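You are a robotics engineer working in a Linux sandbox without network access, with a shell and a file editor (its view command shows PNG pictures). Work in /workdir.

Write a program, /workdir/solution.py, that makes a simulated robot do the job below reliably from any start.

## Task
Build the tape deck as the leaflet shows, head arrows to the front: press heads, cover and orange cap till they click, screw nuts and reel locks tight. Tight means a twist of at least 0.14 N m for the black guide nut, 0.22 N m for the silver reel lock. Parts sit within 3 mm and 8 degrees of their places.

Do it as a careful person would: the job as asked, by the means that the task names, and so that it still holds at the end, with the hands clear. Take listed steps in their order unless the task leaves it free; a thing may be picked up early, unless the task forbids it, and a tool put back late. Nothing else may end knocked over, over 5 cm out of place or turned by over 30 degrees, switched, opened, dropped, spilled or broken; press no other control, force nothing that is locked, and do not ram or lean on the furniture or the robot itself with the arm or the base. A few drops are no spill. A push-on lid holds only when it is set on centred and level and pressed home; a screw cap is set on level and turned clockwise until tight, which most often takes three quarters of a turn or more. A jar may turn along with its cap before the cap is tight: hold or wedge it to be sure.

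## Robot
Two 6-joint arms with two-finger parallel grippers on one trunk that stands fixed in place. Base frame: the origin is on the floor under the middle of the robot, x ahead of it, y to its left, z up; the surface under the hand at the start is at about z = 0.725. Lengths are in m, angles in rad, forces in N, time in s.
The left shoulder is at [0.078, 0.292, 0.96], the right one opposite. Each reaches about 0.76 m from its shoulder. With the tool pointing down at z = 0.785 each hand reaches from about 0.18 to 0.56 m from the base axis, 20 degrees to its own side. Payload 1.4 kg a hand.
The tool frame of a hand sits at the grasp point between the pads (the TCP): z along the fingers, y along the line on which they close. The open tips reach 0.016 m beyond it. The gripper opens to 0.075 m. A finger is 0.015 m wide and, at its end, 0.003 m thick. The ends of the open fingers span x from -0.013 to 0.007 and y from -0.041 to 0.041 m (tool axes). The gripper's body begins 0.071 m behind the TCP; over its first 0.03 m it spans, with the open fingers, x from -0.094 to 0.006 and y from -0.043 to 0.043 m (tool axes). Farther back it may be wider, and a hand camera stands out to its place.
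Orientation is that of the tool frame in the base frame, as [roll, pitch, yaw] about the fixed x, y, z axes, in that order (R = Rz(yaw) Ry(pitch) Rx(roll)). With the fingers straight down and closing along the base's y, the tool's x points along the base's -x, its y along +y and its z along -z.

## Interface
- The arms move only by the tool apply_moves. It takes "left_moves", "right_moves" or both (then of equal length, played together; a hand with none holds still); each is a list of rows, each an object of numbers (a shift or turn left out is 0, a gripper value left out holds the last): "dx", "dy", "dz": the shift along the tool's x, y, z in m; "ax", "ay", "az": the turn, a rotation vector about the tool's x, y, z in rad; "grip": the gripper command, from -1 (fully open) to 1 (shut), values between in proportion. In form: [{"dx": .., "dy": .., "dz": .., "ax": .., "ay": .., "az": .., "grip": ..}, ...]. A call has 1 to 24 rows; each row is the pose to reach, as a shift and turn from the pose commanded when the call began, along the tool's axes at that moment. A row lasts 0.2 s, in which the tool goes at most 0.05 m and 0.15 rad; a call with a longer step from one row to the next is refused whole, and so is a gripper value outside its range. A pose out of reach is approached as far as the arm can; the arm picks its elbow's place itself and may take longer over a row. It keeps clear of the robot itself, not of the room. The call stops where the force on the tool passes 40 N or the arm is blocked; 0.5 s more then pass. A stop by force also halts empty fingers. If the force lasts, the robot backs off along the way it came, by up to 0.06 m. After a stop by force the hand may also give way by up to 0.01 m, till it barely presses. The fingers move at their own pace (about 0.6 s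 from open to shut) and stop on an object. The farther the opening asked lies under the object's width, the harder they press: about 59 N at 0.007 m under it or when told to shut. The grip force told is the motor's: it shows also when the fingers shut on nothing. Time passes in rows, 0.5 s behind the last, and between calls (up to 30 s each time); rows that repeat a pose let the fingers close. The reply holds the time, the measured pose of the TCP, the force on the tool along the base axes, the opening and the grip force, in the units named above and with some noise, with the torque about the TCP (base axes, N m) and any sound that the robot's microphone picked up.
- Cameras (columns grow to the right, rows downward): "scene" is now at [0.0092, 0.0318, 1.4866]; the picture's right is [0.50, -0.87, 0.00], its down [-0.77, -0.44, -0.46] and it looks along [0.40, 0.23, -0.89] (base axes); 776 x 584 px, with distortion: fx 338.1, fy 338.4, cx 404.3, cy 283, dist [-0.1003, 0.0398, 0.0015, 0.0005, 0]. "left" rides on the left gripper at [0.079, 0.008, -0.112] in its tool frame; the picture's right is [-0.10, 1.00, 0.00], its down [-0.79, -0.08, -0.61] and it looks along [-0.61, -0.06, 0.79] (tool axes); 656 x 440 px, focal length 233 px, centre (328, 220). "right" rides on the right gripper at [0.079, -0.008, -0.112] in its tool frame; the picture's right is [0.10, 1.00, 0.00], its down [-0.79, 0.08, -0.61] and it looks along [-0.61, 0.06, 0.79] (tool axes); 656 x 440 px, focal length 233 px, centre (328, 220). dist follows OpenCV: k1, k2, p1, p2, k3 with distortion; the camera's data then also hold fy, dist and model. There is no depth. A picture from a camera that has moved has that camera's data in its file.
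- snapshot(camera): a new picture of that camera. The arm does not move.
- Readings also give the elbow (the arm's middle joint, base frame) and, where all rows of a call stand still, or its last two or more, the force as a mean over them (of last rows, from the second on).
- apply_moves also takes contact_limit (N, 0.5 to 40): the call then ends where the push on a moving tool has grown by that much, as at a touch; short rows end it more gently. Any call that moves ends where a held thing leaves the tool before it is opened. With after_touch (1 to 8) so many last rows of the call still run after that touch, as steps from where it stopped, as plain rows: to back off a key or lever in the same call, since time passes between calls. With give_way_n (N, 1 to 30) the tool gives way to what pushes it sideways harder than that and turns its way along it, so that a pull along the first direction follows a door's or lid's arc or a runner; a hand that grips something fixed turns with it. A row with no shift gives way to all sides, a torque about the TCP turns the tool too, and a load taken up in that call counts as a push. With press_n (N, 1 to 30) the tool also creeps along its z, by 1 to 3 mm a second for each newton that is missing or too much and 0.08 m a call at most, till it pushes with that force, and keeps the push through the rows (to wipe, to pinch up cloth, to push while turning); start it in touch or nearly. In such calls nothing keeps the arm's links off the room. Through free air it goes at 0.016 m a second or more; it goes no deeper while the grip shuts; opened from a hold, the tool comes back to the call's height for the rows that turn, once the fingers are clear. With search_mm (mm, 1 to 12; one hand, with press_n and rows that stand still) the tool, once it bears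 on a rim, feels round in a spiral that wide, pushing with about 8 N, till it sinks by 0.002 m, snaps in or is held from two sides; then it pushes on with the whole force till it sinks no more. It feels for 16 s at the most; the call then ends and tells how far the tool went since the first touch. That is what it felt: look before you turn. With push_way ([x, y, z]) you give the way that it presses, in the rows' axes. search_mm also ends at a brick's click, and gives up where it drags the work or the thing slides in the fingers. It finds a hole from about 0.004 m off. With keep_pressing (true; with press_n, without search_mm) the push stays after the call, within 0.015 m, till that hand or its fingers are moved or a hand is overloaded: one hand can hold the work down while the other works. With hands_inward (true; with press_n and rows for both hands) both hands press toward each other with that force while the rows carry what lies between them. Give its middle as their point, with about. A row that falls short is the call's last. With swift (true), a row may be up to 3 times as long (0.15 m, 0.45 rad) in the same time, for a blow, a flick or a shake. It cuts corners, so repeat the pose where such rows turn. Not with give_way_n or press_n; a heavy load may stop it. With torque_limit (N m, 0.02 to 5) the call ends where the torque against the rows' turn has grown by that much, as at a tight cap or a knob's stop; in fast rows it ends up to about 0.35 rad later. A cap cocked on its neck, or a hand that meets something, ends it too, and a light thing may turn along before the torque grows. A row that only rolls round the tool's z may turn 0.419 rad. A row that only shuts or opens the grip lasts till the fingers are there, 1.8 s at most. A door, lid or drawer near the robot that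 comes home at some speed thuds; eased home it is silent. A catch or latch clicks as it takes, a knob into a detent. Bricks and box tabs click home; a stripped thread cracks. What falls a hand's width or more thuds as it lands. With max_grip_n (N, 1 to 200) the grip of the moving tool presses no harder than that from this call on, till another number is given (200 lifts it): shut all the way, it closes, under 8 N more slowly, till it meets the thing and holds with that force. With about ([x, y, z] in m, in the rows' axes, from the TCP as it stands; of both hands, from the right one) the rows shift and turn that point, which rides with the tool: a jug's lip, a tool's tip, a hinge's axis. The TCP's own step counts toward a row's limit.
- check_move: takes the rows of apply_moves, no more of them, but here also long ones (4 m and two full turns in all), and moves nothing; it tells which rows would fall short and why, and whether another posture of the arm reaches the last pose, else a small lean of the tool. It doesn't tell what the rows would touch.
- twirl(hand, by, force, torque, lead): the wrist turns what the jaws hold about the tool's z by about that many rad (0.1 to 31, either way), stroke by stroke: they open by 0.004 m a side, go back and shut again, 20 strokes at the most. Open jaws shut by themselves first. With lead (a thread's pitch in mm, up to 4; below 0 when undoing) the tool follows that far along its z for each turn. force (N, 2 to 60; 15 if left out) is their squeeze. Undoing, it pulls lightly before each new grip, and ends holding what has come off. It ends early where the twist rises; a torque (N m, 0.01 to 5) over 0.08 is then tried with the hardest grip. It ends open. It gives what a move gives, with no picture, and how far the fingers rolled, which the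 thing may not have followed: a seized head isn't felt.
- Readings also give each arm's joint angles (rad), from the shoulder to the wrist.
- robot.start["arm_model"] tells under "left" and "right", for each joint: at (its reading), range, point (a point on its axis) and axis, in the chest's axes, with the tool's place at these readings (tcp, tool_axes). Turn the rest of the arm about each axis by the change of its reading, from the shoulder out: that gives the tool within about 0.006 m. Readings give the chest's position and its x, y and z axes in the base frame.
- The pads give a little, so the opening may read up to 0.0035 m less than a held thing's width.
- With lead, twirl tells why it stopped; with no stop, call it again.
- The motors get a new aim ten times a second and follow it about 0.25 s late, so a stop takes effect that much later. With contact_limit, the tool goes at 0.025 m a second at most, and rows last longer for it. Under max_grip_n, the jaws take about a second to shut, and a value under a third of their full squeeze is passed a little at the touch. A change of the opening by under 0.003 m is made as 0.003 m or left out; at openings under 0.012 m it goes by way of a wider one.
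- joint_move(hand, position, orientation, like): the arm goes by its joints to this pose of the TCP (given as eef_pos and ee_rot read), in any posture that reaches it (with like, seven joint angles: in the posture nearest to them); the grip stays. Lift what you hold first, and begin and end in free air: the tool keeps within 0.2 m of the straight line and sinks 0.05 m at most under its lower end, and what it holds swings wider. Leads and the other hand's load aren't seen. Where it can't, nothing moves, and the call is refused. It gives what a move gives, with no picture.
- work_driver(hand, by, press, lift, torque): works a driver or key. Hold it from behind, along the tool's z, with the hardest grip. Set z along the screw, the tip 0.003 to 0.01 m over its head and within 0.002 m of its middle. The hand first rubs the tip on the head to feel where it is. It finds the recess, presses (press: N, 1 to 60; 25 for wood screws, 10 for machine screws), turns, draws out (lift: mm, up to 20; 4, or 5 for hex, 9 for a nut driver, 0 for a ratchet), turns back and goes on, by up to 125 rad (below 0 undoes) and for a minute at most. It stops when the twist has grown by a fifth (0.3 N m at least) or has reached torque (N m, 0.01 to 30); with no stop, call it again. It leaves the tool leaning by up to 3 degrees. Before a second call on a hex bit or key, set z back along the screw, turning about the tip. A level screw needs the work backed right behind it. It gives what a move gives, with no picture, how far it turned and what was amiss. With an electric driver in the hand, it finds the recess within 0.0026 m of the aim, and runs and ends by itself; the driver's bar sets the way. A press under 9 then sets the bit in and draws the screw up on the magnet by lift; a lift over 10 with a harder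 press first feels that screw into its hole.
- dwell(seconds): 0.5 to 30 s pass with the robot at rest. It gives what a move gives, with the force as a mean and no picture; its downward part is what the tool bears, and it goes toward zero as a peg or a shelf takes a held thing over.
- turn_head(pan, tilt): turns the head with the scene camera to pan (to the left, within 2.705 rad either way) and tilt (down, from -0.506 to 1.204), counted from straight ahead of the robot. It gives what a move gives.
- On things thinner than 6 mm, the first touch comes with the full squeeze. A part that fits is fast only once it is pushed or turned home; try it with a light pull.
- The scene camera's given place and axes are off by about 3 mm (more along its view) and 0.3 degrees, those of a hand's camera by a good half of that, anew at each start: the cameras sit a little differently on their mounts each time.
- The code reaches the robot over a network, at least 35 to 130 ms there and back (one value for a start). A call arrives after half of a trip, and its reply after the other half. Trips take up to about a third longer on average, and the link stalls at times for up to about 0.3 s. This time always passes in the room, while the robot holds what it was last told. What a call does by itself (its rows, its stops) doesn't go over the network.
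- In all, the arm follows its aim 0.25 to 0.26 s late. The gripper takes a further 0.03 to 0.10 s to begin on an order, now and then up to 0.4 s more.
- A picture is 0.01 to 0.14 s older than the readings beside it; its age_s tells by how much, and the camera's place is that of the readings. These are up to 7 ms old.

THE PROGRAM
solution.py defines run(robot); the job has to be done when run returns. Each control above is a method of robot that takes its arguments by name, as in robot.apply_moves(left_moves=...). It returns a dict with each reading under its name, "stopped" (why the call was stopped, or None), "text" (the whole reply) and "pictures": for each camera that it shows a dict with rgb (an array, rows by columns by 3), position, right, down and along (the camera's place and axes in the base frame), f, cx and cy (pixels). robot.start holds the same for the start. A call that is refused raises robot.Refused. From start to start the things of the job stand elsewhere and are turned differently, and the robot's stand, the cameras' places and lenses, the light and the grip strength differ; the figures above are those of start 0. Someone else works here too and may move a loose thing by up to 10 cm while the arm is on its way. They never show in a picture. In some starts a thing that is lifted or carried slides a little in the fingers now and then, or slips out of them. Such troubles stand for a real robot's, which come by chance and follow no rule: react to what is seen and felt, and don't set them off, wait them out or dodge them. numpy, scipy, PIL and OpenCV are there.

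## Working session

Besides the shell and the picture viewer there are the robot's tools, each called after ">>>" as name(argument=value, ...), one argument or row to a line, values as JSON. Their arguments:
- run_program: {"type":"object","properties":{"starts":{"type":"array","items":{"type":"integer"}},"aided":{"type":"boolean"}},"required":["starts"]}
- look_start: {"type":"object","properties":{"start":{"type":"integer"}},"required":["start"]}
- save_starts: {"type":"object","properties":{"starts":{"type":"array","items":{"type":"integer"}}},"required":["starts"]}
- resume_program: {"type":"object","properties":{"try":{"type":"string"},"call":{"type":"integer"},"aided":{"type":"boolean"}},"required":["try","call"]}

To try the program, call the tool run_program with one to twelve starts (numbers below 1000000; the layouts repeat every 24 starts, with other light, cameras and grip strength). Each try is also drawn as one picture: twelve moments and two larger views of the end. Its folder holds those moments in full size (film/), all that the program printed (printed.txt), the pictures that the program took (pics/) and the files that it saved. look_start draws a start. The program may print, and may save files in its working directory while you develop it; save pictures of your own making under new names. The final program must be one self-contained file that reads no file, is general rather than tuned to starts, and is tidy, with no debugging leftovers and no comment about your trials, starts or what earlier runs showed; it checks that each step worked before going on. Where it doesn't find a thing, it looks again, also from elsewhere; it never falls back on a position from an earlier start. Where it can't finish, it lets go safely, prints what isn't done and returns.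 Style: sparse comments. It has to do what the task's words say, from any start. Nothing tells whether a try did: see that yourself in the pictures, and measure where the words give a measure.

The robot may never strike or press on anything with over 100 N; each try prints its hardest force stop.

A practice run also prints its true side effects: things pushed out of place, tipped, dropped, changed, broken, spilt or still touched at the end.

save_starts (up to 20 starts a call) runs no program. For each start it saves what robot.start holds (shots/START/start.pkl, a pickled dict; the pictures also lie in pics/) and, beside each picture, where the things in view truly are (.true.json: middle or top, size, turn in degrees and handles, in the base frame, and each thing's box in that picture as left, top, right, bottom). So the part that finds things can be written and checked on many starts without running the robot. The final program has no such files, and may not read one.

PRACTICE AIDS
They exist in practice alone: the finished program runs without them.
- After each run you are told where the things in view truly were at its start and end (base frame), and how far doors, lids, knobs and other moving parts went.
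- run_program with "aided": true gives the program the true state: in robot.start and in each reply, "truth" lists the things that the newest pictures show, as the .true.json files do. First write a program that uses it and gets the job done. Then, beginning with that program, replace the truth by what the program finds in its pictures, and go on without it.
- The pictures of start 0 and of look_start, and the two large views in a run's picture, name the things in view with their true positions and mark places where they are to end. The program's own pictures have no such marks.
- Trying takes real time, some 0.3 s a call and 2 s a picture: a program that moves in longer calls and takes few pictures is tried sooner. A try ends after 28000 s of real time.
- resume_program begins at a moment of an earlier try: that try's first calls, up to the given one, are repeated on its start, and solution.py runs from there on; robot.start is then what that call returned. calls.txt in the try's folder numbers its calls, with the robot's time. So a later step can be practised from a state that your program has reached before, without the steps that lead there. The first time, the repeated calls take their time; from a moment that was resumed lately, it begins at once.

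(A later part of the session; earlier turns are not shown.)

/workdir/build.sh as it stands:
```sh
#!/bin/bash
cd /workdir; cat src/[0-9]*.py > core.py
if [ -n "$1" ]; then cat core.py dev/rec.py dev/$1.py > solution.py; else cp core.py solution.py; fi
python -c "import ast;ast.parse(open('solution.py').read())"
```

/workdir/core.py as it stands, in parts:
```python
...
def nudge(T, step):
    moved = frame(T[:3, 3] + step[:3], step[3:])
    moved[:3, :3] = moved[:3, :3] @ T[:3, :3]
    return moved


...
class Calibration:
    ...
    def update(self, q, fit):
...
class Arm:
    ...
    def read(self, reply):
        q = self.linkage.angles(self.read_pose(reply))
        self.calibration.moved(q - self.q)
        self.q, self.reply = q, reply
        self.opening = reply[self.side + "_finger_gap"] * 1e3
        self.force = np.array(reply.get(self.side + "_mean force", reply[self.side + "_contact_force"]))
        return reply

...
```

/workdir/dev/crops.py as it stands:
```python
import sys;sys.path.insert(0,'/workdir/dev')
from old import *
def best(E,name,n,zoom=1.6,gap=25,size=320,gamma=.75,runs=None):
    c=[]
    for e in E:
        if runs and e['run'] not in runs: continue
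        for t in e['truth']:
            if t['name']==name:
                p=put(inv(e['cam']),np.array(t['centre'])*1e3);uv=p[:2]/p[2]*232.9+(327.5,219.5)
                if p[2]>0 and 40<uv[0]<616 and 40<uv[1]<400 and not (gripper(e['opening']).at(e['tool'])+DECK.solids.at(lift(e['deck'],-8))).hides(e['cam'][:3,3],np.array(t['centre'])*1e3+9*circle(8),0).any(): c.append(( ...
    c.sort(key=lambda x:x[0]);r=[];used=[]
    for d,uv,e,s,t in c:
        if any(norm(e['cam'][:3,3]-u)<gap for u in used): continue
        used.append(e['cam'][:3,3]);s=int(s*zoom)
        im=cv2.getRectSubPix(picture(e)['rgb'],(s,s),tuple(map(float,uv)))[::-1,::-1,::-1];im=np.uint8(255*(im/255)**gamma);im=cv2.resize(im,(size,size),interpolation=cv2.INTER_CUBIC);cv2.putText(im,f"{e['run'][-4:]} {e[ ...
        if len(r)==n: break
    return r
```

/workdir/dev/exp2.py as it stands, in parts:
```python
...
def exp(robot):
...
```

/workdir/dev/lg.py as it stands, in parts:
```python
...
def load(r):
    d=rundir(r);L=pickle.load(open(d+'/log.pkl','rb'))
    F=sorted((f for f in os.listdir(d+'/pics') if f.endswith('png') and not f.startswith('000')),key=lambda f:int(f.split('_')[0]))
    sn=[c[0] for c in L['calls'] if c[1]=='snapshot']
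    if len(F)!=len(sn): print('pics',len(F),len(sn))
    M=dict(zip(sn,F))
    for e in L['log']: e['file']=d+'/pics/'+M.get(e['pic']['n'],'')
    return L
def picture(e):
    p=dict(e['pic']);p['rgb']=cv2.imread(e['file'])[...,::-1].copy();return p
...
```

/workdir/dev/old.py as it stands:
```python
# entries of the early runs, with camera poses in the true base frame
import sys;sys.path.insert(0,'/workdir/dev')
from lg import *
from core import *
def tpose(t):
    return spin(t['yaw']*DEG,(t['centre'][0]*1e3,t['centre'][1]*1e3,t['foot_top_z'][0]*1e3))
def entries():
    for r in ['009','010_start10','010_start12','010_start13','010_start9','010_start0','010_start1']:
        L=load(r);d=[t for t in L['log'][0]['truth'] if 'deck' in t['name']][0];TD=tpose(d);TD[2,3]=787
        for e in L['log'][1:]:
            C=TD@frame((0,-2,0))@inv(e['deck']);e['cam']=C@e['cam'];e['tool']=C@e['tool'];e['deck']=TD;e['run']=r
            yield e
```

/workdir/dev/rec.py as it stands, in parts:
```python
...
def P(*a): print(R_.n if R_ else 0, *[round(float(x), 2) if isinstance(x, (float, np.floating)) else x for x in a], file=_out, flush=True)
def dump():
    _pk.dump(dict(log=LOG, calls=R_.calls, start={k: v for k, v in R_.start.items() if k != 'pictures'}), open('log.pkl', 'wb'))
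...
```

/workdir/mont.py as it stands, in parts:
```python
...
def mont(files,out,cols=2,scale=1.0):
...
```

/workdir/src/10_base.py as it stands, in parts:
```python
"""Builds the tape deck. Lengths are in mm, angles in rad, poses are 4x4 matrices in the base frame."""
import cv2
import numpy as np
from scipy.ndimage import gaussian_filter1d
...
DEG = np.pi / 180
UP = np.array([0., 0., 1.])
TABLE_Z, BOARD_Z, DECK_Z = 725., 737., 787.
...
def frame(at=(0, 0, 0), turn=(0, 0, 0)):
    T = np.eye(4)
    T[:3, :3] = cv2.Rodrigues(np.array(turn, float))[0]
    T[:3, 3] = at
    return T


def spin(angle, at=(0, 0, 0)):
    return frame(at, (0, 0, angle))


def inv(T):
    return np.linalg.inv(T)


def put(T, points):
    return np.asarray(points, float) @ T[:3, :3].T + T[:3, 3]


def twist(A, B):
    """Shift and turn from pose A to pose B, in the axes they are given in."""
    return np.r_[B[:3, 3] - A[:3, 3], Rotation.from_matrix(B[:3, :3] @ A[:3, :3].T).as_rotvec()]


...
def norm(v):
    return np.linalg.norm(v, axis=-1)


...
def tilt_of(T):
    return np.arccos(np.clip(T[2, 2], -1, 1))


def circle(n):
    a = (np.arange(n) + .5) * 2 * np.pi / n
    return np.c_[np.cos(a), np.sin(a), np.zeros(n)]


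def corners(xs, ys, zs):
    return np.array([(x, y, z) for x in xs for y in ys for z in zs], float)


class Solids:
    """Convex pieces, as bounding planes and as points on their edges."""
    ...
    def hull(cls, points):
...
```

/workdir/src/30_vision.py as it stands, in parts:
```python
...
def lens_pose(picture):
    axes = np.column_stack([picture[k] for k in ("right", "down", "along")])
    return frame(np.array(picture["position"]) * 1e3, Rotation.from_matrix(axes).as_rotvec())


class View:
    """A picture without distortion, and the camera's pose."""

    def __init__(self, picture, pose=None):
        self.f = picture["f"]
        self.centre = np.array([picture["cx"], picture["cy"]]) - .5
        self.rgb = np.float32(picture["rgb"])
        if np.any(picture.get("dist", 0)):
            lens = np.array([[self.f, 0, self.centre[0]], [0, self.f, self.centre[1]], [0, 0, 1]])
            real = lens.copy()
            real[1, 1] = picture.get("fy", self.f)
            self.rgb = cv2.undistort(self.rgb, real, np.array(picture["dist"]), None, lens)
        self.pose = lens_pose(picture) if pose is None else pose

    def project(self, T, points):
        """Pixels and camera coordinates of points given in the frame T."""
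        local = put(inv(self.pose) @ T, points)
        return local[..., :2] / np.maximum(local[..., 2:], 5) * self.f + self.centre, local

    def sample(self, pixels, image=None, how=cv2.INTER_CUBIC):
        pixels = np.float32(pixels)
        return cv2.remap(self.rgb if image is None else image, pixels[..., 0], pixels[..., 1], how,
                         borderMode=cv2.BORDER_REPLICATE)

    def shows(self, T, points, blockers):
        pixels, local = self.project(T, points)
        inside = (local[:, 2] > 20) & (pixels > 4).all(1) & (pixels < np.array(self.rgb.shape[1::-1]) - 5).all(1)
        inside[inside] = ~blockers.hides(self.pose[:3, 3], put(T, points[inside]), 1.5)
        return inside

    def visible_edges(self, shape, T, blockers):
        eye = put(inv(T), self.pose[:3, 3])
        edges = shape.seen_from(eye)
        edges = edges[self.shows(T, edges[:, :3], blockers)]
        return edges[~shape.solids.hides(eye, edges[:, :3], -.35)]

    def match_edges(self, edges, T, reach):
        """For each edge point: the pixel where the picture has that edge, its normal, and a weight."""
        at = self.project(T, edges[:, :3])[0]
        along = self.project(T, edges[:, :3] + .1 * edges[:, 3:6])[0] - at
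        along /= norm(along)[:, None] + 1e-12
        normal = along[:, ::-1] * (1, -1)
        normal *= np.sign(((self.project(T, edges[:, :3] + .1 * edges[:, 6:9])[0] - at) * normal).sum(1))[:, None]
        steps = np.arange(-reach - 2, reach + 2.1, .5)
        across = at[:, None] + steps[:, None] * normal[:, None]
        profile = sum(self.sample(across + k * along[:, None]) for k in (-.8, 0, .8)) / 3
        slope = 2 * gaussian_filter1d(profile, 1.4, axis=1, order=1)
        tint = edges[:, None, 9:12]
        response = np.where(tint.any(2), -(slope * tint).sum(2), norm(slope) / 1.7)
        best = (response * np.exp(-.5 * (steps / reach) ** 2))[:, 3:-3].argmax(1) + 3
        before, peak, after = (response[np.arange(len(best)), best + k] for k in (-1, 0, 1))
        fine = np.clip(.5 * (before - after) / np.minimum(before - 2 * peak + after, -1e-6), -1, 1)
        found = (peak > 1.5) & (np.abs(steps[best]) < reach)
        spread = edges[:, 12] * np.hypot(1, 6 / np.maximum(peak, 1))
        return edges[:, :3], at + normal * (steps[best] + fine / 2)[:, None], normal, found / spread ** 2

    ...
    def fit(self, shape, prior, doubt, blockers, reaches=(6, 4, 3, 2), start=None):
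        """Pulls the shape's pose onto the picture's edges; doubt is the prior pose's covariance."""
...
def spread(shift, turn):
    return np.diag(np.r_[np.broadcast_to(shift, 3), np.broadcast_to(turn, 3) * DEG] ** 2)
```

```bash
cd /workdir && cat > src/20_models.py <<'E'


# ---------------------------------------------------------------- shapes

# How the colour changes across an edge, from its outer to its inner side.
ANY = np.zeros(3)
BRIGHT = np.array([.3, .5, .2])
DARK = -BRIGHT
WARM = np.array([1., 0., -1.])
RED = np.array([1., -1., 0.])

# Hues as log(red / green) and log(green / blue), in light under which the deck's top has the colour SLATE.
HUES = {"grey": (.05, .06), "slate": (-.04, -.03), "board": (-.28, .22), "wood": (.19, .35), "green": (-.6, .52),
        "red": (1.05, .14), "brass": (.25, .68), "orange": (.6, .62), "brown": (.42, .24), "teal": (-.7, -.05)}
SLATE = np.array([87., 91., 94.])


class Shape:
    """Solids, with the edges (point, tangent, outward, tint, spread) and painted faces that a camera finds."""

    def __init__(self):
        self.solids = Solids()
        self.edges = np.zeros((0, 13))
        self.faces = {}
        self.drums = []
        self.words = []

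    @staticmethod
    def rows(points, tangent, out, tint, spread):
        n = len(points)
        return np.column_stack([points] + [np.broadcast_to(v, (n, 3)) for v in (tangent, out, tint)]
                               + [np.full(n, spread)])

    @classmethod
    def stretch(cls, a, b, out, tint, spread, n):
        a, b = np.array(a, float), np.array(b, float)
        return cls.rows(a + (np.arange(n)[:, None] + .5) / n * (b - a), (b - a) / norm(b - a), out, tint, spread)

    def line(self, a, b, out, tint, n, spread=1.):
        self.edges = np.vstack([self.edges, self.stretch(a, b, out, tint, spread, n)])

    def outline(self, points, z, tint, step, spread=1.):
        """A closed polygon, counter-clockwise."""
        points = np.c_[points, np.full(len(points), z)]
        for a, b in zip(points, np.roll(points, -1, 0)):
            along = (b - a) / norm(b - a)
            self.line(a + along, b - along, np.cross(along, UP), tint, max(1, round(norm(b - a) / step)), spread)

    def ring(self, r, z, tint, at=(0, 0), n=32, spread=1.):
        out = circle(n)
        self.edges = np.vstack([self.edges, self.rows(r * out + (*at, z), np.cross(UP, out), out, tint, spread)])

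    def face(self, paint, points, normal=UP):
        rows = np.c_[points, np.broadcast_to(normal, np.shape(points))]
        self.faces[paint] = np.vstack([self.faces.get(paint, np.zeros((0, 6))), rows])

    def drum(self, r, low, high, sides=None, at=(0, 0)):
        self.solids += Solids.hull(np.vstack([r * circle(16) + (*at, z) for z in (low, high)]))
        if sides is not None:
            self.drums.append((np.array([*at, 0.]), r, low, high, sides))

    def block(self, xs, ys, zs):
        self.solids += Solids.hull(corners(xs, ys, zs))

    def seen_from(self, eye):
        edges = [self.edges]
        for centre, r, low, high, tint in self.drums:
            d = (eye - centre)[:2]
            if norm(d) > max(1.2 * r, .25 * abs(eye[2] - high)):
                for side in (1, -1):
                    a = np.arctan2(d[1], d[0]) + side * np.arccos(r / norm(d))
                    out = np.array([np.cos(a), np.sin(a), 0])
                    foot = centre + r * out
                    edges.append(self.stretch(foot + (low + 1.5) * UP, foot + (high - 1.5) * UP, out, tint, 1.3,
                                              max(2, round((high - low) / 3.5))))
        return np.vstack(edges)


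def rectangle(x0, x1, y0, y1):
    return [(x0, y0), (x1, y0), (x1, y1), (x0, y1)]


# Places on the deck: x to the right and y to the back as seen from its front, z up from its top.
PEGS = [(-60, -70), (-30, -70), (0, -70)]
COVER_PINS = [(-79, -70), (19, -70)]
CAPSTAN, PINCH_PIN = (56, -58), (64, -86)
POSTS = [(-130, -72), (130, -72)]
SPINDLES = [(-83, 45), (83, 45)]
PAINT = .7


def deck_shape():
    s = Shape()
    s.block((-173, 173), (-124, 118.4), (BOARD_Z - DECK_Z, PAINT))
    s.face("slate", np.vstack([corners(range(-156, 157, 12), (0, 111), [PAINT]),
                               corners((-158, 158), range(-104, 112, 12), [PAINT])]))
    s.face("orange", corners(range(-160, 161, 10), [-113], [PAINT]))
    s.line((-160, -115.2, PAINT), (160, -115.2, PAINT), (0, -1, 0), WARM, 40)
    s.line((-160, -111, PAINT), (160, -111, PAINT), (0, 1, 0), WARM, 40)
    s.line((-160, 118.4, PAINT), (160, 118.4, PAINT), (0, 1, 0), ANY, 30, 1.5)
    for side in (1, -1):
        s.line((165 * side, -107, PAINT), (165 * side, 113, PAINT), (-side, 0, 0), WARM, 30, 1.5)
    for at in SPINDLES:
        s.drum(29.8, 0, 11.7, at=at)
        s.face("black", 24 * circle(12) + (*at, 11.7))
        s.ring(29.8, PAINT, DARK, at, 36)
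        s.ring(29.8, 11.7, DARK, at, 36)
        s.drum(3.8, 12, 44, ANY, at)
    for at in POSTS:
        s.drum(2.9, 0, 35, ANY, at)
    s.block((-85.6, 25.8), (-88.8, -51.2), (0, 6))
    s.outline(rectangle(-85.6, 25.8, -88.8, -51.2), 6, BRIGHT, 5, 1.5)
    for x, y in PEGS:
        s.block((x - 4.9, x + 4.9), (y - 5.9, y + 5.9), (6, 12.2))
        s.outline(rectangle(x - 4.9, x + 4.9, y - 5.9, y + 5.9), 12.2, ANY, 3.5)
    for at in COVER_PINS:
        s.drum(2.45, 6, 15, ANY, at)
    s.drum(9.7, 0, 6, at=CAPSTAN)
    s.ring(9.7, 5.9, WARM, CAPSTAN, 20)
    s.drum(2.9, 6, 30, ANY, CAPSTAN)
    s.block((57, 102), (-92, -78), (0, 7))
    s.drum(2.9, 7, 32, ANY, PINCH_PIN)
    # lettering: its centre of brightness and half size
    s.words = [(-96.25, -28.7, 18, 7), (99.6, -28.9, 21, 7), (-60, -97.9, 15, 6.5), (-30.75, -97.8, 11, 6.5),
               (-.7, -97.8, 13, 6.5), (1.4, 103.8, 21, 9)]
    return s


DECK = deck_shape()

FINGER = [(-7.5, 0, 16), (7, 0, 16), (-7.5, 3, 16), (7, 3, 16), (7, 0, -57), (7, 20, -57), (7, 20, -48),
          (-55, 0, -32), (-78, 0, -45), (-78, 0, -57), (-78, 20, -57), (-78, 20, -48)]
FINGERS = [Solids.hull(np.array(FINGER) * (1, side, 1)) for side in (1, -1)]
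PALM = (Solids.hull(corners((-94, 6), (-46, 46), (-100, -57)))
        + Solids.hull(corners((-74, -14), (-30, 30), (-240, -100))))
CAMERA_BOX = Solids.hull(corners((0, 98), (-22, 22), (-135, -105)))


def gripper(opening):
    return FINGERS[0].at(frame((0, opening / 2, 0))) + FINGERS[1].at(frame((0, -opening / 2, 0))) + PALM


def head_shape(paint):
    s = Shape()
    plan = [(8.9, 10.7), (-8.9, 10.7), (-8.9, -8), (-5, -10.1), (0, -10.7), (5, -10.1), (8.9, -8)]
    s.solids += Solids.hull([(x, y, z) for x, y in plan for z in (0, 20.8)])
    for z, way in ((0, -1), (20.8, 1)):
        s.outline(plan, z, ANY, 3, 1.5)
        s.face(paint, np.vstack([corners((-7, 7), (-6, 0, 5), [z]), corners((-6, 0, 6), [8.5], [z])]), way * UP)
        s.face(paint, corners([8.9 * way], (-5, 1, 8), (3, 10, 18)), (way, 0, 0))
        s.face(paint, corners((-6, 6), [10.3 * way], (3, 10, 18)), (0, way, 0))
    for x, y in plan[:3] + plan[-1:]:
        s.line((x, y, 2), (x, y, 19), (np.sign(x), np.sign(y), 0), ANY, 5, 1.5)
    s.outline([(4.3, 2.7), (-4.3, 2.7), (0, -7.3)], 21, BRIGHT, 1.6, .7)
    s.face("arrow", [(-1.6, 1, 21), (1.6, 1, 21), (0, -.5, 21), (0, -3, 21)])
    s.outline(rectangle(-5.5, 5.5, -6.5, 6.5), 0, DARK, 2.5)
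    return s


def cover_shape():
    s = Shape()
    s.block((-56, 56), (-19, 19), (20, 28))
    s.outline(rectangle(-56, 56, -19, 19), 28, ANY, 5, 1.8)
    s.outline(rectangle(-50, 50, -3, 3), 28, WARM, 4)
    s.face("grey", corners(range(-52, 53, 13), (-14, 14), [28]))
    s.face("orange", corners(range(-48, 49, 8), [0], [28]))
    for x in (-1, 1):
        s.line((50 * x, -2, 28), (50 * x, 2, 28), (x, 0, 0), WARM, 4)
        s.drum(5, 0, 20, ANY, (49 * x, 0))
    return s


def round_shape(r, height, paint, tint=ANY, bore=None):
    s = Shape()
    s.drum(r, 0, height, tint)
    s.face(paint, np.vstack([r * circle(12) + (0, 0, z * height) for z in (.25, .75)]), np.vstack([circle(12)] * 2))
    for z, way in ((0, -1), (height, 1)):
        s.ring(r, z, tint, spread=1 if z else 1.5)
        s.face(paint, (r * .75 if bore is None else max(r * .75, (r + bore) / 2)) * circle(12) + (0, 0, z), way * UP)
        if bore:
            s.ring(bore, z, DARK, n=16, spread=1.3)
    if not bore:
        s.face(paint, r * .25 * circle(6) + (0, 0, height))
        s.ring(3.5, 0, ANY, n=16)
    return s


def pinch_shape():
    s = round_shape(14, 14, "black", bore=3.4)
    for z, way in ((0, -1), (14, 1)):
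        s.ring(7, z, WARM, n=24)
        s.face("brass", 5.3 * circle(8) + (0, 0, z), way * UP)
    return s


def roller_shape():
    s = Shape()
    s.drum(10, 2, 14, ANY)
    s.face("steel", np.vstack([10 * circle(12) + (0, 0, z) for z in (5, 11)]), np.vstack([circle(12)] * 2))
    for inner, outer, way in ((2, 0, -1), (14, 16, 1)):
        s.drum(13, *sorted((inner, outer)))
        s.ring(13, outer, ANY)
        s.ring(13, inner, ANY, spread=1.8)
        s.ring(3.7, outer, DARK, n=16, spread=.8)
        s.face("steel", 9.5 * circle(12) + (0, 0, outer), way * UP)
    return s


def reel_shape(paint):
    s = Shape()
    s.drum(63.5, 0, 10)
    s.ring(63.5, 10, ANY, n=80, spread=1.5)
    s.face(paint, 58.5 * circle(24) + (0, 0, 10))
    s.drum(18, 10, 22, DARK)
    s.face("black", 13 * circle(12) + (0, 0, 22))
    s.ring(18, 10, DARK)
    s.ring(18, 22, DARK)
    s.ring(4.3, 22, DARK, n=16)
    return s


class Kind:
    """A sort of part. Its frame lies in the middle of its foot, with the deck's axes once it is in place."""

    def __init__(self, name, shape, size, tips, turns=None, reversible=False, topples=True):
        self.name, self.shape, self.size = name, shape, np.array(size, float)
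        self.middle = self.size[2] / 2 * UP
        self.tips = tips  # how far above the foot the fingertips stay
        self.turns = turns  # the turns about its axis that leave it the same; all if None
        self.reversible = reversible
        self.radius = norm(shape.solids.points[:, :2]).max()
        yaws = np.arange(0, 360, 15) * DEG
        self.standing = [np.eye(4)] if turns is None else [spin(yaw) for yaw in yaws[:24 // len(turns)]]
        if not topples:
            tips = []
        elif turns is None:
            tips = [(0, 90, 0), (0, 45, 0)]
        else:
            tips = [(0, 90, 0), (0, -90, 0), (90, 0, 0), (-90, 0, 0), (0, 180, 0)]
        self.fallen = [spin(yaw) @ frame(turn=np.array(tip) * DEG) for tip in tips for yaw in yaws]
        if topples and turns is None and not reversible:
            self.fallen.append(frame(turn=(0, np.pi, 0)))


ERASE, RECORD, PLAYBACK = (Kind(f"{paint} {name} head", head_shape(paint), (18, 21.5, 21), 9, [0])
                           for paint, name in (("black", "erase"), ("red", "record"), ("green", "playback")))
COVER = Kind("head cover", cover_shape(), (112, 38, 28), 16, [0, np.pi], topples=False)
SLEEVE = Kind("capstan sleeve", round_shape(6.1, 22, "grey", bore=3.4), (12, 12, 22), 8, reversible=True)
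PINCH = Kind("rubber pinch roller", pinch_shape(), (28, 28, 14), 3, reversible=True)
CAP = Kind("orange roller cap", round_shape(10, 12, "orange", RED), (20, 20, 12), 3)
SPACER = Kind("brass spacer", round_shape(7, 10, "brass", bore=3.4), (14, 14, 10), 2, reversible=True)
ROLLER = Kind("guide roller", roller_shape(), (26, 26, 16), 1, reversible=True)
NUT = Kind("black guide nut", round_shape(12.4, 13, "black", DARK), (25, 25, 13), 4)
SILVER_REEL = Kind("full silver reel", reel_shape("steel"), (36, 36, 22), 11.5, topples=False)
GOLD_REEL = Kind("empty gold reel", reel_shape("brass"), (36, 36, 22), 11.5, topples=False)
LOCK = Kind("silver reel lock", round_shape(15.4, 14, "steel"), (31, 31, 14), 4)


class Step:
    """A part's place on the deck, the length of the pin that stands above it, and how the part is fixed."""

    def __init__(self, kind, at, seat, pin, fixing=None, torque=0):
        self.kind, self.seat, self.pin, self.fixing, self.torque = kind, frame((*at, seat)), pin, fixing, torque


LEAFLET = ([Step(kind, at, 6, 6, "click") for kind, at in zip((ERASE, RECORD, PLAYBACK), PEGS)]
           + [Step(COVER, np.mean(COVER_PINS, 0), 6, 9, "click"),
              Step(SLEEVE, CAPSTAN, 6, 24), Step(PINCH, PINCH_PIN, 8, 24), Step(CAP, PINCH_PIN, 23, 9, "click")]
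           + [Step(SPACER, at, 0, 35) for at in POSTS] + [Step(ROLLER, at, 10, 25) for at in POSTS]
           + [Step(NUT, at, 26, 9, "screw", .14) for at in POSTS]
           + [Step(kind, at, 12, 32) for kind, at in zip((SILVER_REEL, GOLD_REEL), SPINDLES)]
           + [Step(LOCK, at, 34, 10, "screw", .22) for at in SPINDLES])
KINDS = sorted({step.kind for step in LEAFLET}, key=lambda kind: (-kind.radius, kind.name))
E
python - <<'E'
s=open('/workdir/src/30_vision.py').read()
s=s.replace('''    def __init__(self, picture, pose=None):''','''    def __init__(self, picture, pose=None, gain=1.):''')
s=s.replace('''        self.pose = lens_pose(picture) if pose is None else pose
''','''        self.pose = lens_pose(picture) if pose is None else pose
        self.gain = gain

    @cached_property
    def light(self):
        return np.log(cv2.GaussianBlur(np.float32(self.rgb * self.gain), (0, 0), .6) + 12)

    @cached_property
    def paints(self):
        """For each paint, how well each pixel agrees with it."""
        u, v = -np.diff(self.light, axis=2).transpose(2, 0, 1)
        odds = np.array([-((u - a) ** 2 + (v - b) ** 2) / (2 * .06 ** 2) for a, b in HUES.values()])
        odds = np.exp(odds - odds.max(0))
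        paints = dict(zip(HUES, odds / odds.sum(0)))
        level = self.light.mean(2)
        pale = np.clip((level - 4.05) / .5, 0, 1)
        neutral = paints["grey"] + paints["slate"]
        paints.update(black=neutral * np.clip((4.75 - level) / .45, 0, 1), steel=paints["grey"] * pale,
                      slate=paints["slate"] + .3 * paints["grey"],
                      arrow=np.clip((level - cv2.medianBlur(np.uint8(level * 40), 15) / 40) / .3, 0, 1))
        return paints

    @cached_property
    def slopes(self):
        light = cv2.GaussianBlur(self.light, (0, 0), .9)
        return np.stack(np.gradient(light, axis=(1, 0)), 2)
''')
s=s.replace('''        local = put(inv(self.pose) @ T, points)
''','''        A = inv(self.pose) @ T
        local = np.asarray(points, float) @ A[..., :3, :3].swapaxes(-1, -2) + (A[:, None, :3, 3] if A.ndim > 2 else A[:3, 3])
''')
s=s.replace('''    def match_edges(''','''    def pick(self, image, poses, points):
        column, row = np.rint(self.project(poses, points)[0]).astype(int).T
        return image[row.T.clip(0, image.shape[0] - 1), column.T.clip(0, image.shape[1] - 1)]

    def normals(self, edges, T):
        at, along, out = (self.project(T, edges[:, :3] + .1 * way)[0] for way in (0, edges[:, 3:6], edges[:, 6:9]))
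        along = (along - at) / (norm(along - at)[:, None] + 1e-12)
        normal = along[:, ::-1] * (1, -1)
        return at, along, normal * np.sign(((out - at) * normal).sum(1))[:, None]

    def rate(self, shape, poses, blockers):
        """How well the paints, and how well the edges, of the shape show at each of some nearby poses."""
        T = poses[len(poses) // 2]
        paint, count = np.ones(len(poses)), 0
        for name, face in shape.faces.items():
            face = face[face[:, 3:] @ T[2, :3] > .45, :3]
            if len(face):
                face = face[self.shows(T, face, blockers)]
                count += 1
                paint *= self.pick(self.paints[name], poses, face).mean(1) + .02 if len(face) > 2 else .1
        edges = self.visible_edges(shape, T, blockers)
        if len(edges) < 12:
            return paint * 0, paint * 0
        _, along, normal = self.normals(edges, T)
        slopes = self.pick(self.slopes, poses, edges[:, :3])
        across, stray = (np.einsum("pnic,ni->pnc", slopes, way) for way in (normal, along))
        tint = edges[:, 9:12]
        response = np.where(tint.any(1), -(across * tint).sum(2), norm(across) / 1.7) - norm(stray) / 1.7
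        weight = edges[:, 12] ** -2
        return paint ** (1 / max(count, 1)), np.tanh(np.maximum(response, 0) / .045) @ weight / weight.sum()

    def score(self, shape, poses, blockers):
        paint, edges = self.rate(shape, poses, blockers)
        return paint * edges

    def match_edges(''')
a=s.index("        at = self.project(T, edges[:, :3])[0]\n");b=s.index("        steps = np.arange(-reach")
s=s[:a]+"        at, along, normal = self.normals(edges, T)\n"+s[b:]
open('/workdir/src/30_vision.py','w').write(s)
s=open('/workdir/src/10_base.py').read()
s=s.replace("import cv2\n","from functools import cached_property\n\nimport cv2\n",1)
open('/workdir/src/10_base.py','w').write(s)
E
cat > src/35_search.py <<'E'


# ---------------------------------------------------------------- finding parts

class Part:
    def __init__(self, kind, pose, score=1.):
        self.kind, self.pose, self.score = kind, pose, score
        if kind.reversible and tilt_of(pose) > np.pi / 2:
            self.pose = pose @ frame(2 * kind.middle, (np.pi, 0, 0))

    @property
    def centre(self):
        return put(self.pose, self.kind.middle)

    @property
    def solids(self):
        return self.kind.shape.solids.at(self.pose)

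    @property
    def upright(self):
        return tilt_of(self.pose) < 10 * DEG


def resting(kind, turn, at):
    """The pose in which the part, turned like this, rests with its middle over a point of the ground."""
    T = turn @ frame(-kind.middle)
    return frame(at - put(T, kind.shape.solids.points)[:, 2].min() * UP) @ T


def shifted(T, shifts):
    poses = np.tile(T, (len(shifts), 1, 1))
    poses[:, :3, 3] += shifts
    return poses


def recognise(view, kind, at, reach, blockers, turns, good=.2):
    """The best match for a part that rests near this point in one of these ways."""
    step = max(1.4, 1.4 * norm(at - view.pose[:3, 3]) / view.f)
    offsets = np.arange(-(reach // step), reach // step + 1) * step
    shifts = corners(offsets, offsets, [0])
    guesses = []
    for turn in turns:
        poses = shifted(resting(kind, turn, at), shifts)
        scores = view.score(kind.shape, poses, blockers)
        guesses.append(Part(kind, poses[scores.argmax()], scores.max()))
    parts = [refine(view, part, blockers) for part in sorted(guesses, key=lambda p: -p.score)[:3] if part.score > good]
    return max(parts, key=lambda part: part.score, default=Part(kind, np.eye(4), 0))


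def refine(view, part, blockers):
    tilt = tilt_of(part.pose)
    leaning = 15 * DEG < tilt % (np.pi / 2) < 75 * DEG
    turn = (12, 12, 12) if leaning else (.4, .4, .01 if part.kind.turns is None and part.upright else 12)
    pose = view.fit(part.kind.shape, part.pose, spread((5, 5, 4 if leaning else 2), turn), blockers, (4, 3, 2, 2)).pose
    return Part(part.kind, pose, view.score(part.kind.shape, pose[None], blockers)[0])


def likely_spots(view, kind, ground, blockers, count):
    """The points of a grid on the ground (3 mm apart) over which the part's paints stand out."""
    size = kind.size[:2].min() / 6
    chance = 1.
    for paint, face in kind.shape.faces.items():
        if paint != "arrow":
            top = face[face[:, 5] > .5]
            seen = view.pick(view.paints[paint], np.eye(4), ground + top[:, 2].max() * UP)
            reach = norm(top[:, :2]).mean() / 3
            chance = chance * (cv2.GaussianBlur(seen, (0, 0), reach * .8) - .7 * cv2.GaussianBlur(seen, (0, 0), reach * 2.5)).clip(0)
    chance = chance ** (1 / len(kind.shape.faces))
    peaks = (chance == cv2.dilate(chance, np.ones((int(size) * 2 + 1,) * 2))) & (chance > .05)
    spots = ground[peaks][np.argsort(-chance[peaks])]
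    spots = spots[view.shows(np.eye(4), spots + 2 * kind.middle, blockers)]
    return spots[norm(spots - view.pose[:3, 3]) < 400][:count]
E
./build.sh exp2
cat > /tmp/a.py <<'E'
import sys;sys.path.insert(0,'/workdir/dev')
from crops import *
import time
E=pickle.load(open('/tmp/E.pkl','rb'));W={}
for e in E:
    if e['tag']=='deck' and e['run'] not in W:
        v=View(picture(e),e['cam']);P=DECK.faces['slate'][:,:3];P=P[v.shows(e['deck'],P,gripper(75).at(e['tool']))];W[e['run']]=SLATE/np.median(v.pick(v.rgb,e['deck'],P),0)
print(W)
R=[];t0=time.time()
for e in E:
    if e['tag'] not in('deck','survey','above') or e['run']=='009' and e['tag']=='above' and e['pic']['n']>130: continue
    v=View(picture(e),e['cam'],W[e['run']]);B=gripper(e['opening']).at(e['tool'])+DECK.solids.at(e['deck']);cy=e['deck'][1,3]
    for t in e['truth']:
        for k0 in KINDS:
            if t['name']!=k0.name or t['foot_top_z'][0]>.74 or t['tilt']>2: continue
            T=tpose(t)
            if norm(T[:3,3]-v.pose[:3,3])>380 or not v.shows(T,circle(8)*k0.size[1]*.4+2*k0.middle,B).all(): continue
            for k in KINDS:
                if k.radius>30 and k is not k0: continue
                p=recognise(v,k,T[:3,3],8,B,k.standing,.05)
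                R.append((k0.name,k.name,p.score,*(v.rate(k.shape,p.pose[None],B)),norm(T[:3,3]-v.pose[:3,3]),twist(T,p.pose),e['run'],e['pic']['n']))
print(time.time()-t0);pickle.dump(R,open('/tmp/R.pkl','wb'))
for k0 in KINDS:
    r=[x for x in R if x[0]==x[1]==k0.name]
    if not r: continue
    print(f'{k0.name:20s}',len(r),np.percentile([x[2] for x in r],[0,10,50,90]),'paint',np.percentile([x[3] for x in r],[0,50]),'edge',np.percentile([x[4] for x in r],[0,50]),'err',np.percentile([norm(x[6][:2]) for x in r],[50,100]),'yaw',round(max(abs(x[6][5]) for x in r)/DEG) if k0.turns else '',
     {k.name.split()[-1]+k.name[0]:round(float(m),2) for k in KINDS if k is not k0 and (m:=max([x[2] for x in R if x[0]==k0.name and x[1]==k.name],default=0))>.3})
E
python /tmp/a.py
```

```text
{'009': array([1.04, 1.01, 1.01]), '010_start10': array([1.19, 1.12, 1.13]), '010_start12': array([1.12, 1.14, 1.13]), '010_start13': array([1.06, 1.14, 1.18]), '010_start9': array([1.05, 1.02, 1.01]), '010_start0': array([0.98, 0.93, 0.89]), '010_start1': array([1.02, 1.03, 1.06])}
29.215325355529785
empty gold reel      5 [0.73 0.77 0.85 0.88] paint [0.93 1.02] edge [0.79 0.84] err [1.95 4.51] yaw  {'headb': 0.34, 'nutb': 0.35, 'sleevec': 0.48}
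full silver reel     3 [0.26 0.26 0.29 0.56] paint [0.34 0.76] edge [0.38 0.74] err [4.76 9.51] yaw  {'locks': 0.4, 'headb': 0.4, 'rollerg': 0.34, 'nutb': 0.61, 'sleevec': 0.53}
head cover           3 [0.63 0.68 0.84 0.92] paint [0.64 0.89] edge [0.95 0.99] err [1.42 2.3 ] yaw 180 {}
silver reel lock     26 [0.44 0.5  0.82 0.91] paint [0.46 0.94] edge [0.71 0.91] err [1.71 6.25] yaw  {'rollerg': 0.5, 'sleevec': 0.4}
rubber pinch roller  14 [0.45 0.8  0.95 0.97] paint [0.52 1.01] edge [0.87 0.94] err [1.74 5.25] yaw  {'headb': 0.51, 'rollerg': 0.38, 'nutb': 0.42, 'spacerb': 0.99}
black erase head     13 [0.42 0.58 0.93 0.99] paint [0.59 1.02] edge [0.72 0.91] err [0.76 6.22] yaw 126 {'nutb': 0.58, 'sleevec': 0.55}
green playback head  16 [0.76 0.84 0.91 0.95] paint [1.02 1.02] edge [0.74 0.89] err [0.39 4.53] yaw 3 {}
red record head      13 [0.1  0.33 0.82 0.98] paint [0.29 1.02] edge [0.34 0.83] err [1.35 7.47] yaw 163 {}
guide roller         17 [0.1  0.41 0.7  0.85] paint [0.1  0.87] edge [0.71 0.87] err [1.82 8.77] yaw  {'locks': 0.53, 'headb': 0.34, 'nutb': 0.61, 'sleevec': 0.61}
black guide nut      25 [0.61 0.69 0.76 1.  ] paint [0.91 1.02] edge [0.66 0.75] err [1.87 7.35] yaw  {'headb': 0.34, 'rollerg': 0.3, 'sleevec': 0.36}
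brass spacer         15 [0.02 0.33 0.89 0.97] paint [0.02 1.02] edge [0.79 0.89] err [1.58 7.54] yaw  {'sleevec': 0.65}
capstan sleeve       12 [0.56 0.57 0.67 0.72] paint [0.76 0.89] edge [0.7  0.76] err [1.02 5.43] yaw  {}
```

```bash
cd /workdir && cat > /tmp/b.py <<'E'
import sys;sys.path.insert(0,'/workdir/dev')
from crops import *
E=pickle.load(open('/tmp/E.pkl','rb'));R=pickle.load(open('/tmp/R.pkl','rb'));K={k.name:k for k in KINDS};o=[]
for x in sorted([x for x in R if x[0]==x[1]],key=lambda x:x[2])[:24]:
    e=[e for e in E if e['run']==x[7] and e['pic']['n']==x[8]][0];k=K[x[0]];v=View(picture(e),e['cam'])
    t=min((t for t in e['truth'] if t['name']==x[0]),key=lambda t:abs(norm(tpose(t)[:3,3]-v.pose[:3,3])-x[5]));T=nudge(tpose(t),x[6]);B=gripper(e['opening']).at(e['tool'])+DECK.solids.at(e['deck'])
    uv,loc=v.project(T,k.middle);s=int(max(t['size'])*1e3/loc[2]*232.9*2.2);z=200/s
    im=cv2.warpAffine(picture(e)['rgb'][...,::-1],np.array([[-z,0,100+z*uv[0]],[0,-z,100+z*uv[1]]]),(200,200),flags=cv2.INTER_CUBIC)
    for p in v.project(T,v.visible_edges(k.shape,T,B)[:,:3])[0]: cv2.circle(im,tuple(np.int32((100-z*(p-uv))*16)),12,(0,255,255),-1,cv2.LINE_AA,4)
    cv2.putText(im,f"{x[7][-3:]} {x[8]} {x[3][0]:.2f} {x[4][0]:.2f} d{x[5]:.0f}",(2,10),0,.4,(255,255,255));o.append(im)
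mont(o,'v/a.png',6)
E
python /tmp/b.py
```

```text
(no output)
```

View /workdir/v/a.png

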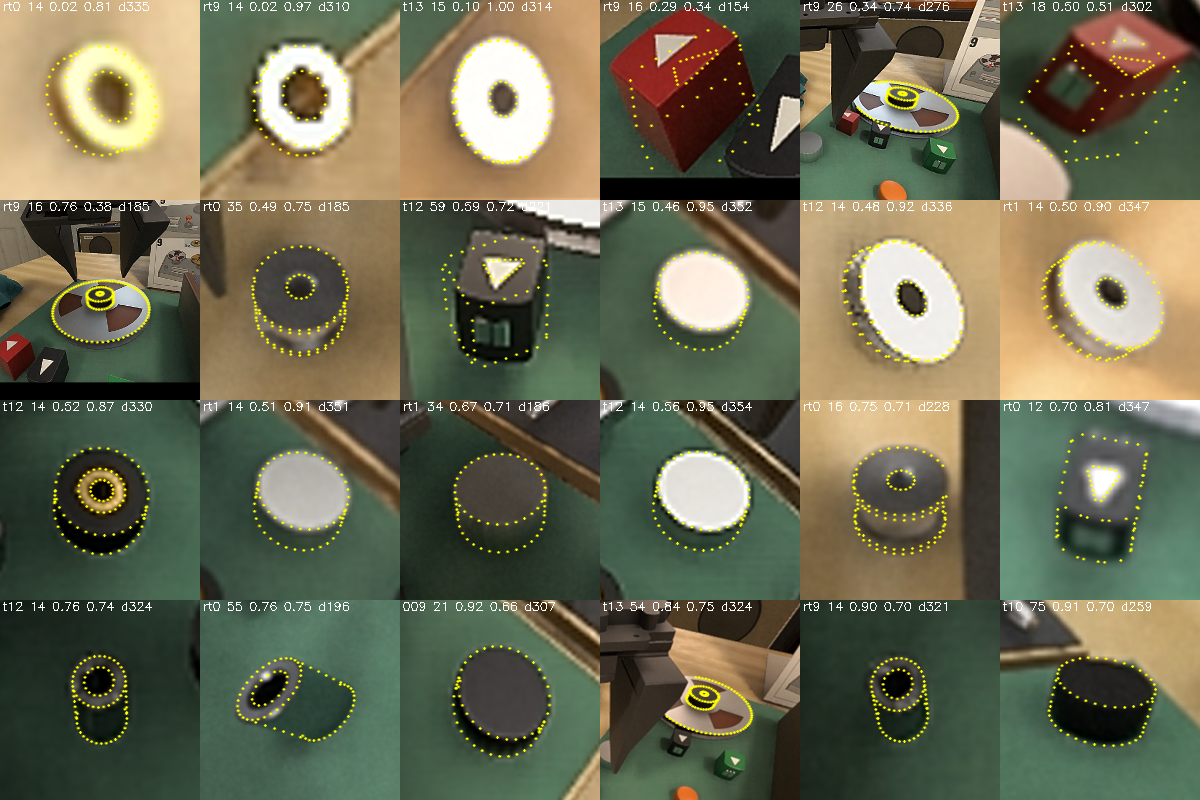

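```bash
cd /workdir && python - <<'E'
s=open('/workdir/src/30_vision.py').read()
a=s.index("        level = self.light.mean(2)");b=s.index("        return paints\n")
s=s[:a]+'''        level = self.light.mean(2)
        glare = np.clip((self.rgb[..., 1] - 225) / 15, 0, 1)
        neutral = paints["grey"] + paints["slate"]
        steel = np.maximum(paints["grey"] + np.clip(level - 4.4, .3, 1) * paints["slate"], glare)
        paints.update(black=neutral * np.clip((4.8 - level) / .45, 0, 1), grey=steel,
                      steel=steel * np.clip((level - 3.6) / .9, 0, 1), brass=np.maximum(paints["brass"], .7 * glare),
                      slate=paints["slate"] + .3 * paints["grey"],
                      plain=np.exp(-(self.slopes ** 2).sum((2, 3)) / .07 ** 2))
'''+s[b:]
open('/workdir/src/30_vision.py','w').write(s)
s=open('/workdir/src/20_models.py').read()
s=s.replace('''    s.face("arrow", [(-1.6, 1, 21), (1.6, 1, 21), (0, -.5, 21), (0, -3, 21)])\n''','''    s.face("steel", [(-1.3, .7, 21), (1.3, .7, 21), (0, -.5, 21), (0, -2.5, 21)])\n''')
s=s.replace('''s.face(paint, r * .25 * circle(6) + (0, 0, height))''','''s.face("plain", 3.8 * circle(8) + (0, 0, height))''')
open('/workdir/src/20_models.py','w').write(s)
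E
./build.sh exp2; sed -i 's/T\[:3,3\],8,B/T[:3,3],12,B/' /tmp/a.py; python /tmp/a.py; python /tmp/b.py
```

```text
{'009': array([1.04, 1.01, 1.01]), '010_start10': array([1.19, 1.12, 1.13]), '010_start12': array([1.12, 1.14, 1.13]), '010_start13': array([1.06, 1.14, 1.18]), '010_start9': array([1.05, 1.02, 1.01]), '010_start0': array([0.98, 0.93, 0.89]), '010_start1': array([1.02, 1.03, 1.06])}
50.330838680267334
empty gold reel      5 [0.73 0.77 0.86 0.88] paint [0.93 1.02] edge [0.79 0.84] err [1.95 4.51] yaw  {'headb': 0.43, 'rollerg': 0.38, 'nutb': 0.34, 'sleevec': 0.49}
full silver reel     3 [0.44 0.49 0.68 0.8 ] paint [0.59 0.91] edge [0.74 0.75] err [5.35 6.96] yaw  {'headb': 0.45, 'rollerg': 0.51, 'nutb': 0.48, 'sleevec': 0.53}
head cover           3 [0.71 0.75 0.89 0.94] paint [0.72 0.95] edge [0.95 0.99] err [0.95 2.29] yaw 180 {}
silver reel lock     26 [0.65 0.79 0.92 0.96] paint [0.87 1.  ] edge [0.71 0.91] err [1.71 6.25] yaw  {'rollerg': 0.55, 'sleevec': 0.43}
rubber pinch roller  14 [0.45 0.8  0.95 0.97] paint [0.52 1.01] edge [0.87 0.94] err [1.74 5.25] yaw  {'rollerg': 0.61, 'nutb': 0.3, 'spacerb': 0.99, 'sleevec': 0.3}
black erase head     13 [0.46 0.64 0.93 0.99] paint [0.64 1.02] edge [0.72 0.91] err [0.76 6.22] yaw 126 {'rollerg': 0.32, 'sleevec': 0.59}
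green playback head  16 [0.76 0.84 0.91 0.95] paint [1.02 1.02] edge [0.74 0.89] err [0.39 4.53] yaw 3 {}
red record head      13 [0.09 0.66 0.84 0.98] paint [0.14 1.02] edge [0.63 0.83] err [ 1.52 12.52] yaw 126 {}
guide roller         17 [0.58 0.68 0.88 0.93] paint [0.77 1.02] edge [0.71 0.87] err [1.82 8.89] yaw  {'locks': 0.38, 'headb': 0.42, 'sleevec': 0.63}
black guide nut      25 [0.6  0.68 0.74 0.97] paint [0.87 0.99] edge [0.66 0.75] err [1.87 7.35] yaw  {'locks': 0.4, 'rollerg': 0.46, 'sleevec': 0.37}
brass spacer         15 [0.58 0.74 0.89 0.97] paint [0.72 1.02] edge [0.79 0.89] err [1.58 7.54] yaw  {'sleevec': 0.82}
capstan sleeve       12 [0.62 0.63 0.71 0.75] paint [0.84 0.93] edge [0.7  0.76] err [1.02 5.43] yaw  {}
```

View /workdir/v/a.png

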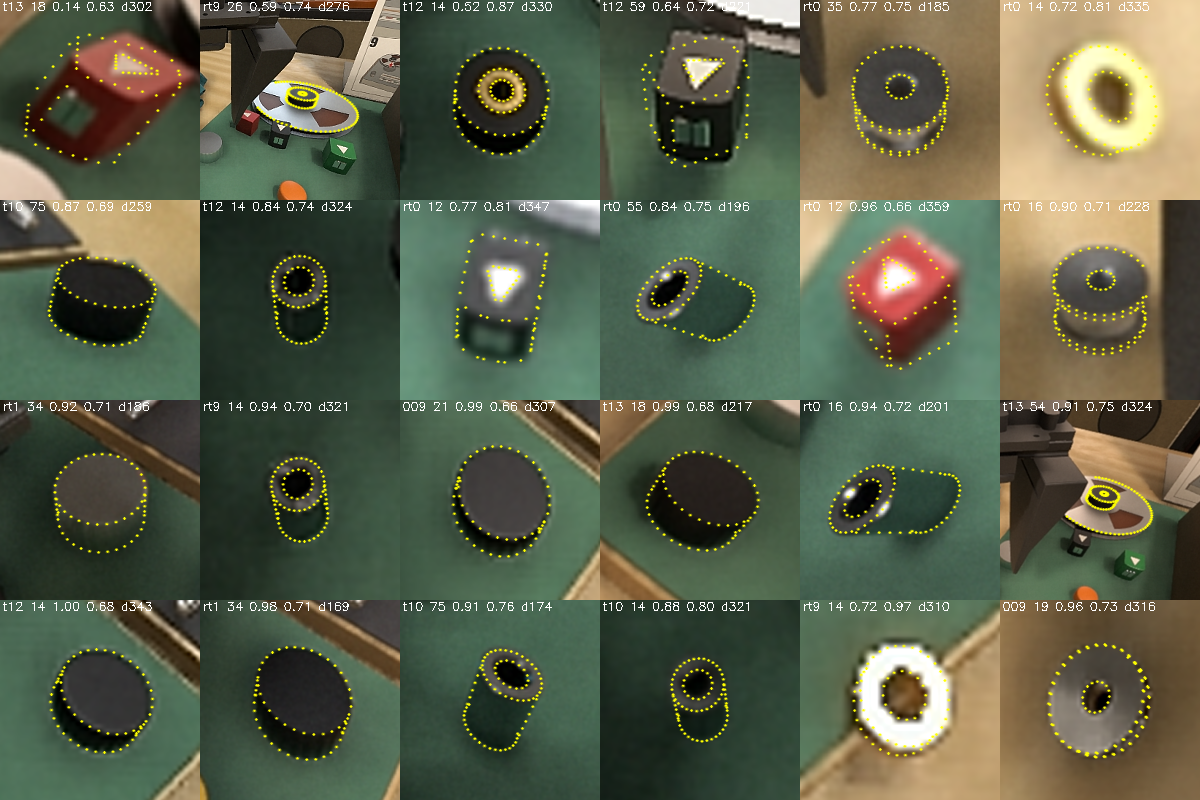

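```bash
cd /workdir && cat > /tmp/c.py <<'E'
import sys;sys.path.insert(0,'/workdir/dev')
from crops import *
E=pickle.load(open('/tmp/E.pkl','rb'))
for r,n,k,g in(('010_start12',59,ERASE,1.13),('010_start13',18,RECORD,np.array([1.06, 1.14, 1.18]))):
    e=[e for e in E if e['run']==r and e['pic']['n']==n][0];v=View(picture(e),e['cam'],g);B=gripper(e['opening']).at(e['tool'])+DECK.solids.at(e['deck'])
    T=tpose([t for t in e['truth'] if t['name']==k.name][0]);f=v.fit(k.shape,T,spread(5,3),B,(8,6,4,2));print(twist(T,f.pose),f.share,v.rate(k.shape,f.pose[None],B))
    for name,face in k.shape.faces.items():
        face=face[face[:,5]>.5,:3];print(name,v.pick(v.paints[name],f.pose,face),v.shows(f.pose,face,B),v.pick(v.light,f.pose,face)[:2])
E
python /tmp/c.py
```

```text
[0.61 0.89 0.91 0.   0.   0.  ] 0.9428571428571428 (array([0.35]), array([0.98]))
black [0.33 0.19 0.11 0.24 0.02 0.   0.03 0.   0.  ] [ True  True  True  True  True  True  True  True  True] [[4.75 4.66 4.56]
 [4.8  4.72 4.62]]
steel [1. 1. 1. 1.] [ True  True  True  True] [[5.64 5.61 5.52]
 [5.65 5.61 5.53]]
[ 0.53  2.62  1.46  0.   -0.01  0.  ] 0.9714285714285714 (array([0.14]), array([0.84]))
red [0. 0. 0. 0. 0. 0. 0. 0. 0.] [ True  True  True  True  True  True  True  True  True] [[5.29 4.85 4.75]
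 [5.27 4.86 4.75]]
steel [1. 1. 1. 1.] [ True  True  True  True] [[5.46 5.38 5.29]
 [5.46 5.32 5.24]]
```

```bash
cd /workdir && python - <<'E'
s=open('/workdir/src/30_vision.py').read()
s=s.replace('''black=neutral * np.clip((4.8 - level) / .45, 0, 1), grey=steel,''','''black=neutral * np.clip((5.05 - level) / .65, 0, 1), grey=steel, red=paints["red"] + paints["pink"],''')
s=s.replace('''            face = face[face[:, 3:] @ T[2, :3] > .45, :3]
''','''            way = T[2, :3] if name in METALS else eye / norm(eye)
            face = face[face[:, 3:] @ way > .45, :3]
''').replace('''        paint, count = np.ones(len(poses)), 0
''','''        eye = put(inv(T), self.pose[:3, 3])
        paint, count = np.ones(len(poses)), 0
''')
open('/workdir/src/30_vision.py','w').write(s)
s=open('/workdir/src/20_models.py').read()
s=s.replace('''"brown": (.42, .24), "teal": (-.7, -.05)}''','''"brown": (.4, .3), "pink": (.55, .1),
        "teal": (-.7, -.05)}
METALS = ("grey", "steel", "brass")  # they mirror the ground unless they face up''')
open('/workdir/src/20_models.py','w').write(s)
E
./build.sh exp2;  python /tmp/a.py | tail -12
```

```text
empty gold reel      5 [0.73 0.77 0.86 0.88] paint [0.93 1.02] edge [0.79 0.84] err [1.95 4.51] yaw  {'headb': 0.34, 'rollerg': 0.38, 'nutb': 0.33, 'sleevec': 0.49}
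full silver reel     3 [0.59 0.62 0.73 0.81] paint [0.79 0.96] edge [0.74 0.75] err [5.35 6.96] yaw  {'headb': 0.42, 'rollerg': 0.51, 'nutb': 0.42, 'sleevec': 0.53}
head cover           3 [0.59 0.65 0.89 0.94] paint [0.59 0.95] edge [0.95 0.99] err [0.95 2.29] yaw 180 {}
silver reel lock     26 [0.65 0.79 0.92 0.96] paint [0.87 1.  ] edge [0.71 0.91] err [1.71 6.25] yaw  {'rollerg': 0.55, 'sleevec': 0.43}
rubber pinch roller  14 [0.45 0.75 0.92 0.96] paint [0.52 0.98] edge [0.87 0.94] err [1.74 5.25] yaw  {'rollerg': 0.61, 'spacerb': 0.99, 'sleevec': 0.3}
black erase head     13 [0.51 0.63 0.8  0.86] paint [0.63 0.86] edge [0.71 0.92] err [0.87 6.22] yaw 108 {'rollerg': 0.32, 'sleevec': 0.59}
green playback head  16 [0.76 0.81 0.91 0.95] paint [0.99 1.02] edge [0.74 0.89] err [0.39 4.53] yaw 3 {}
red record head      13 [0.74 0.81 0.87 0.98] paint [0.97 1.02] edge [0.73 0.86] err [ 1.45 12.52] yaw 8 {}
guide roller         17 [0.58 0.68 0.88 0.93] paint [0.77 1.02] edge [0.71 0.87] err [1.82 8.89] yaw  {'locks': 0.38, 'headb': 0.42, 'sleevec': 0.63}
black guide nut      25 [0.53 0.61 0.69 0.97] paint [0.77 0.94] edge [0.66 0.75] err [1.87 7.2 ] yaw  {'locks': 0.4, 'rollerg': 0.46, 'sleevec': 0.37}
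brass spacer         15 [0.58 0.74 0.89 0.97] paint [0.72 1.02] edge [0.79 0.89] err [1.58 7.54] yaw  {'sleevec': 0.82}
capstan sleeve       12 [0.62 0.63 0.71 0.75] paint [0.84 0.93] edge [0.7  0.76] err [1.02 5.43] yaw  {}
```

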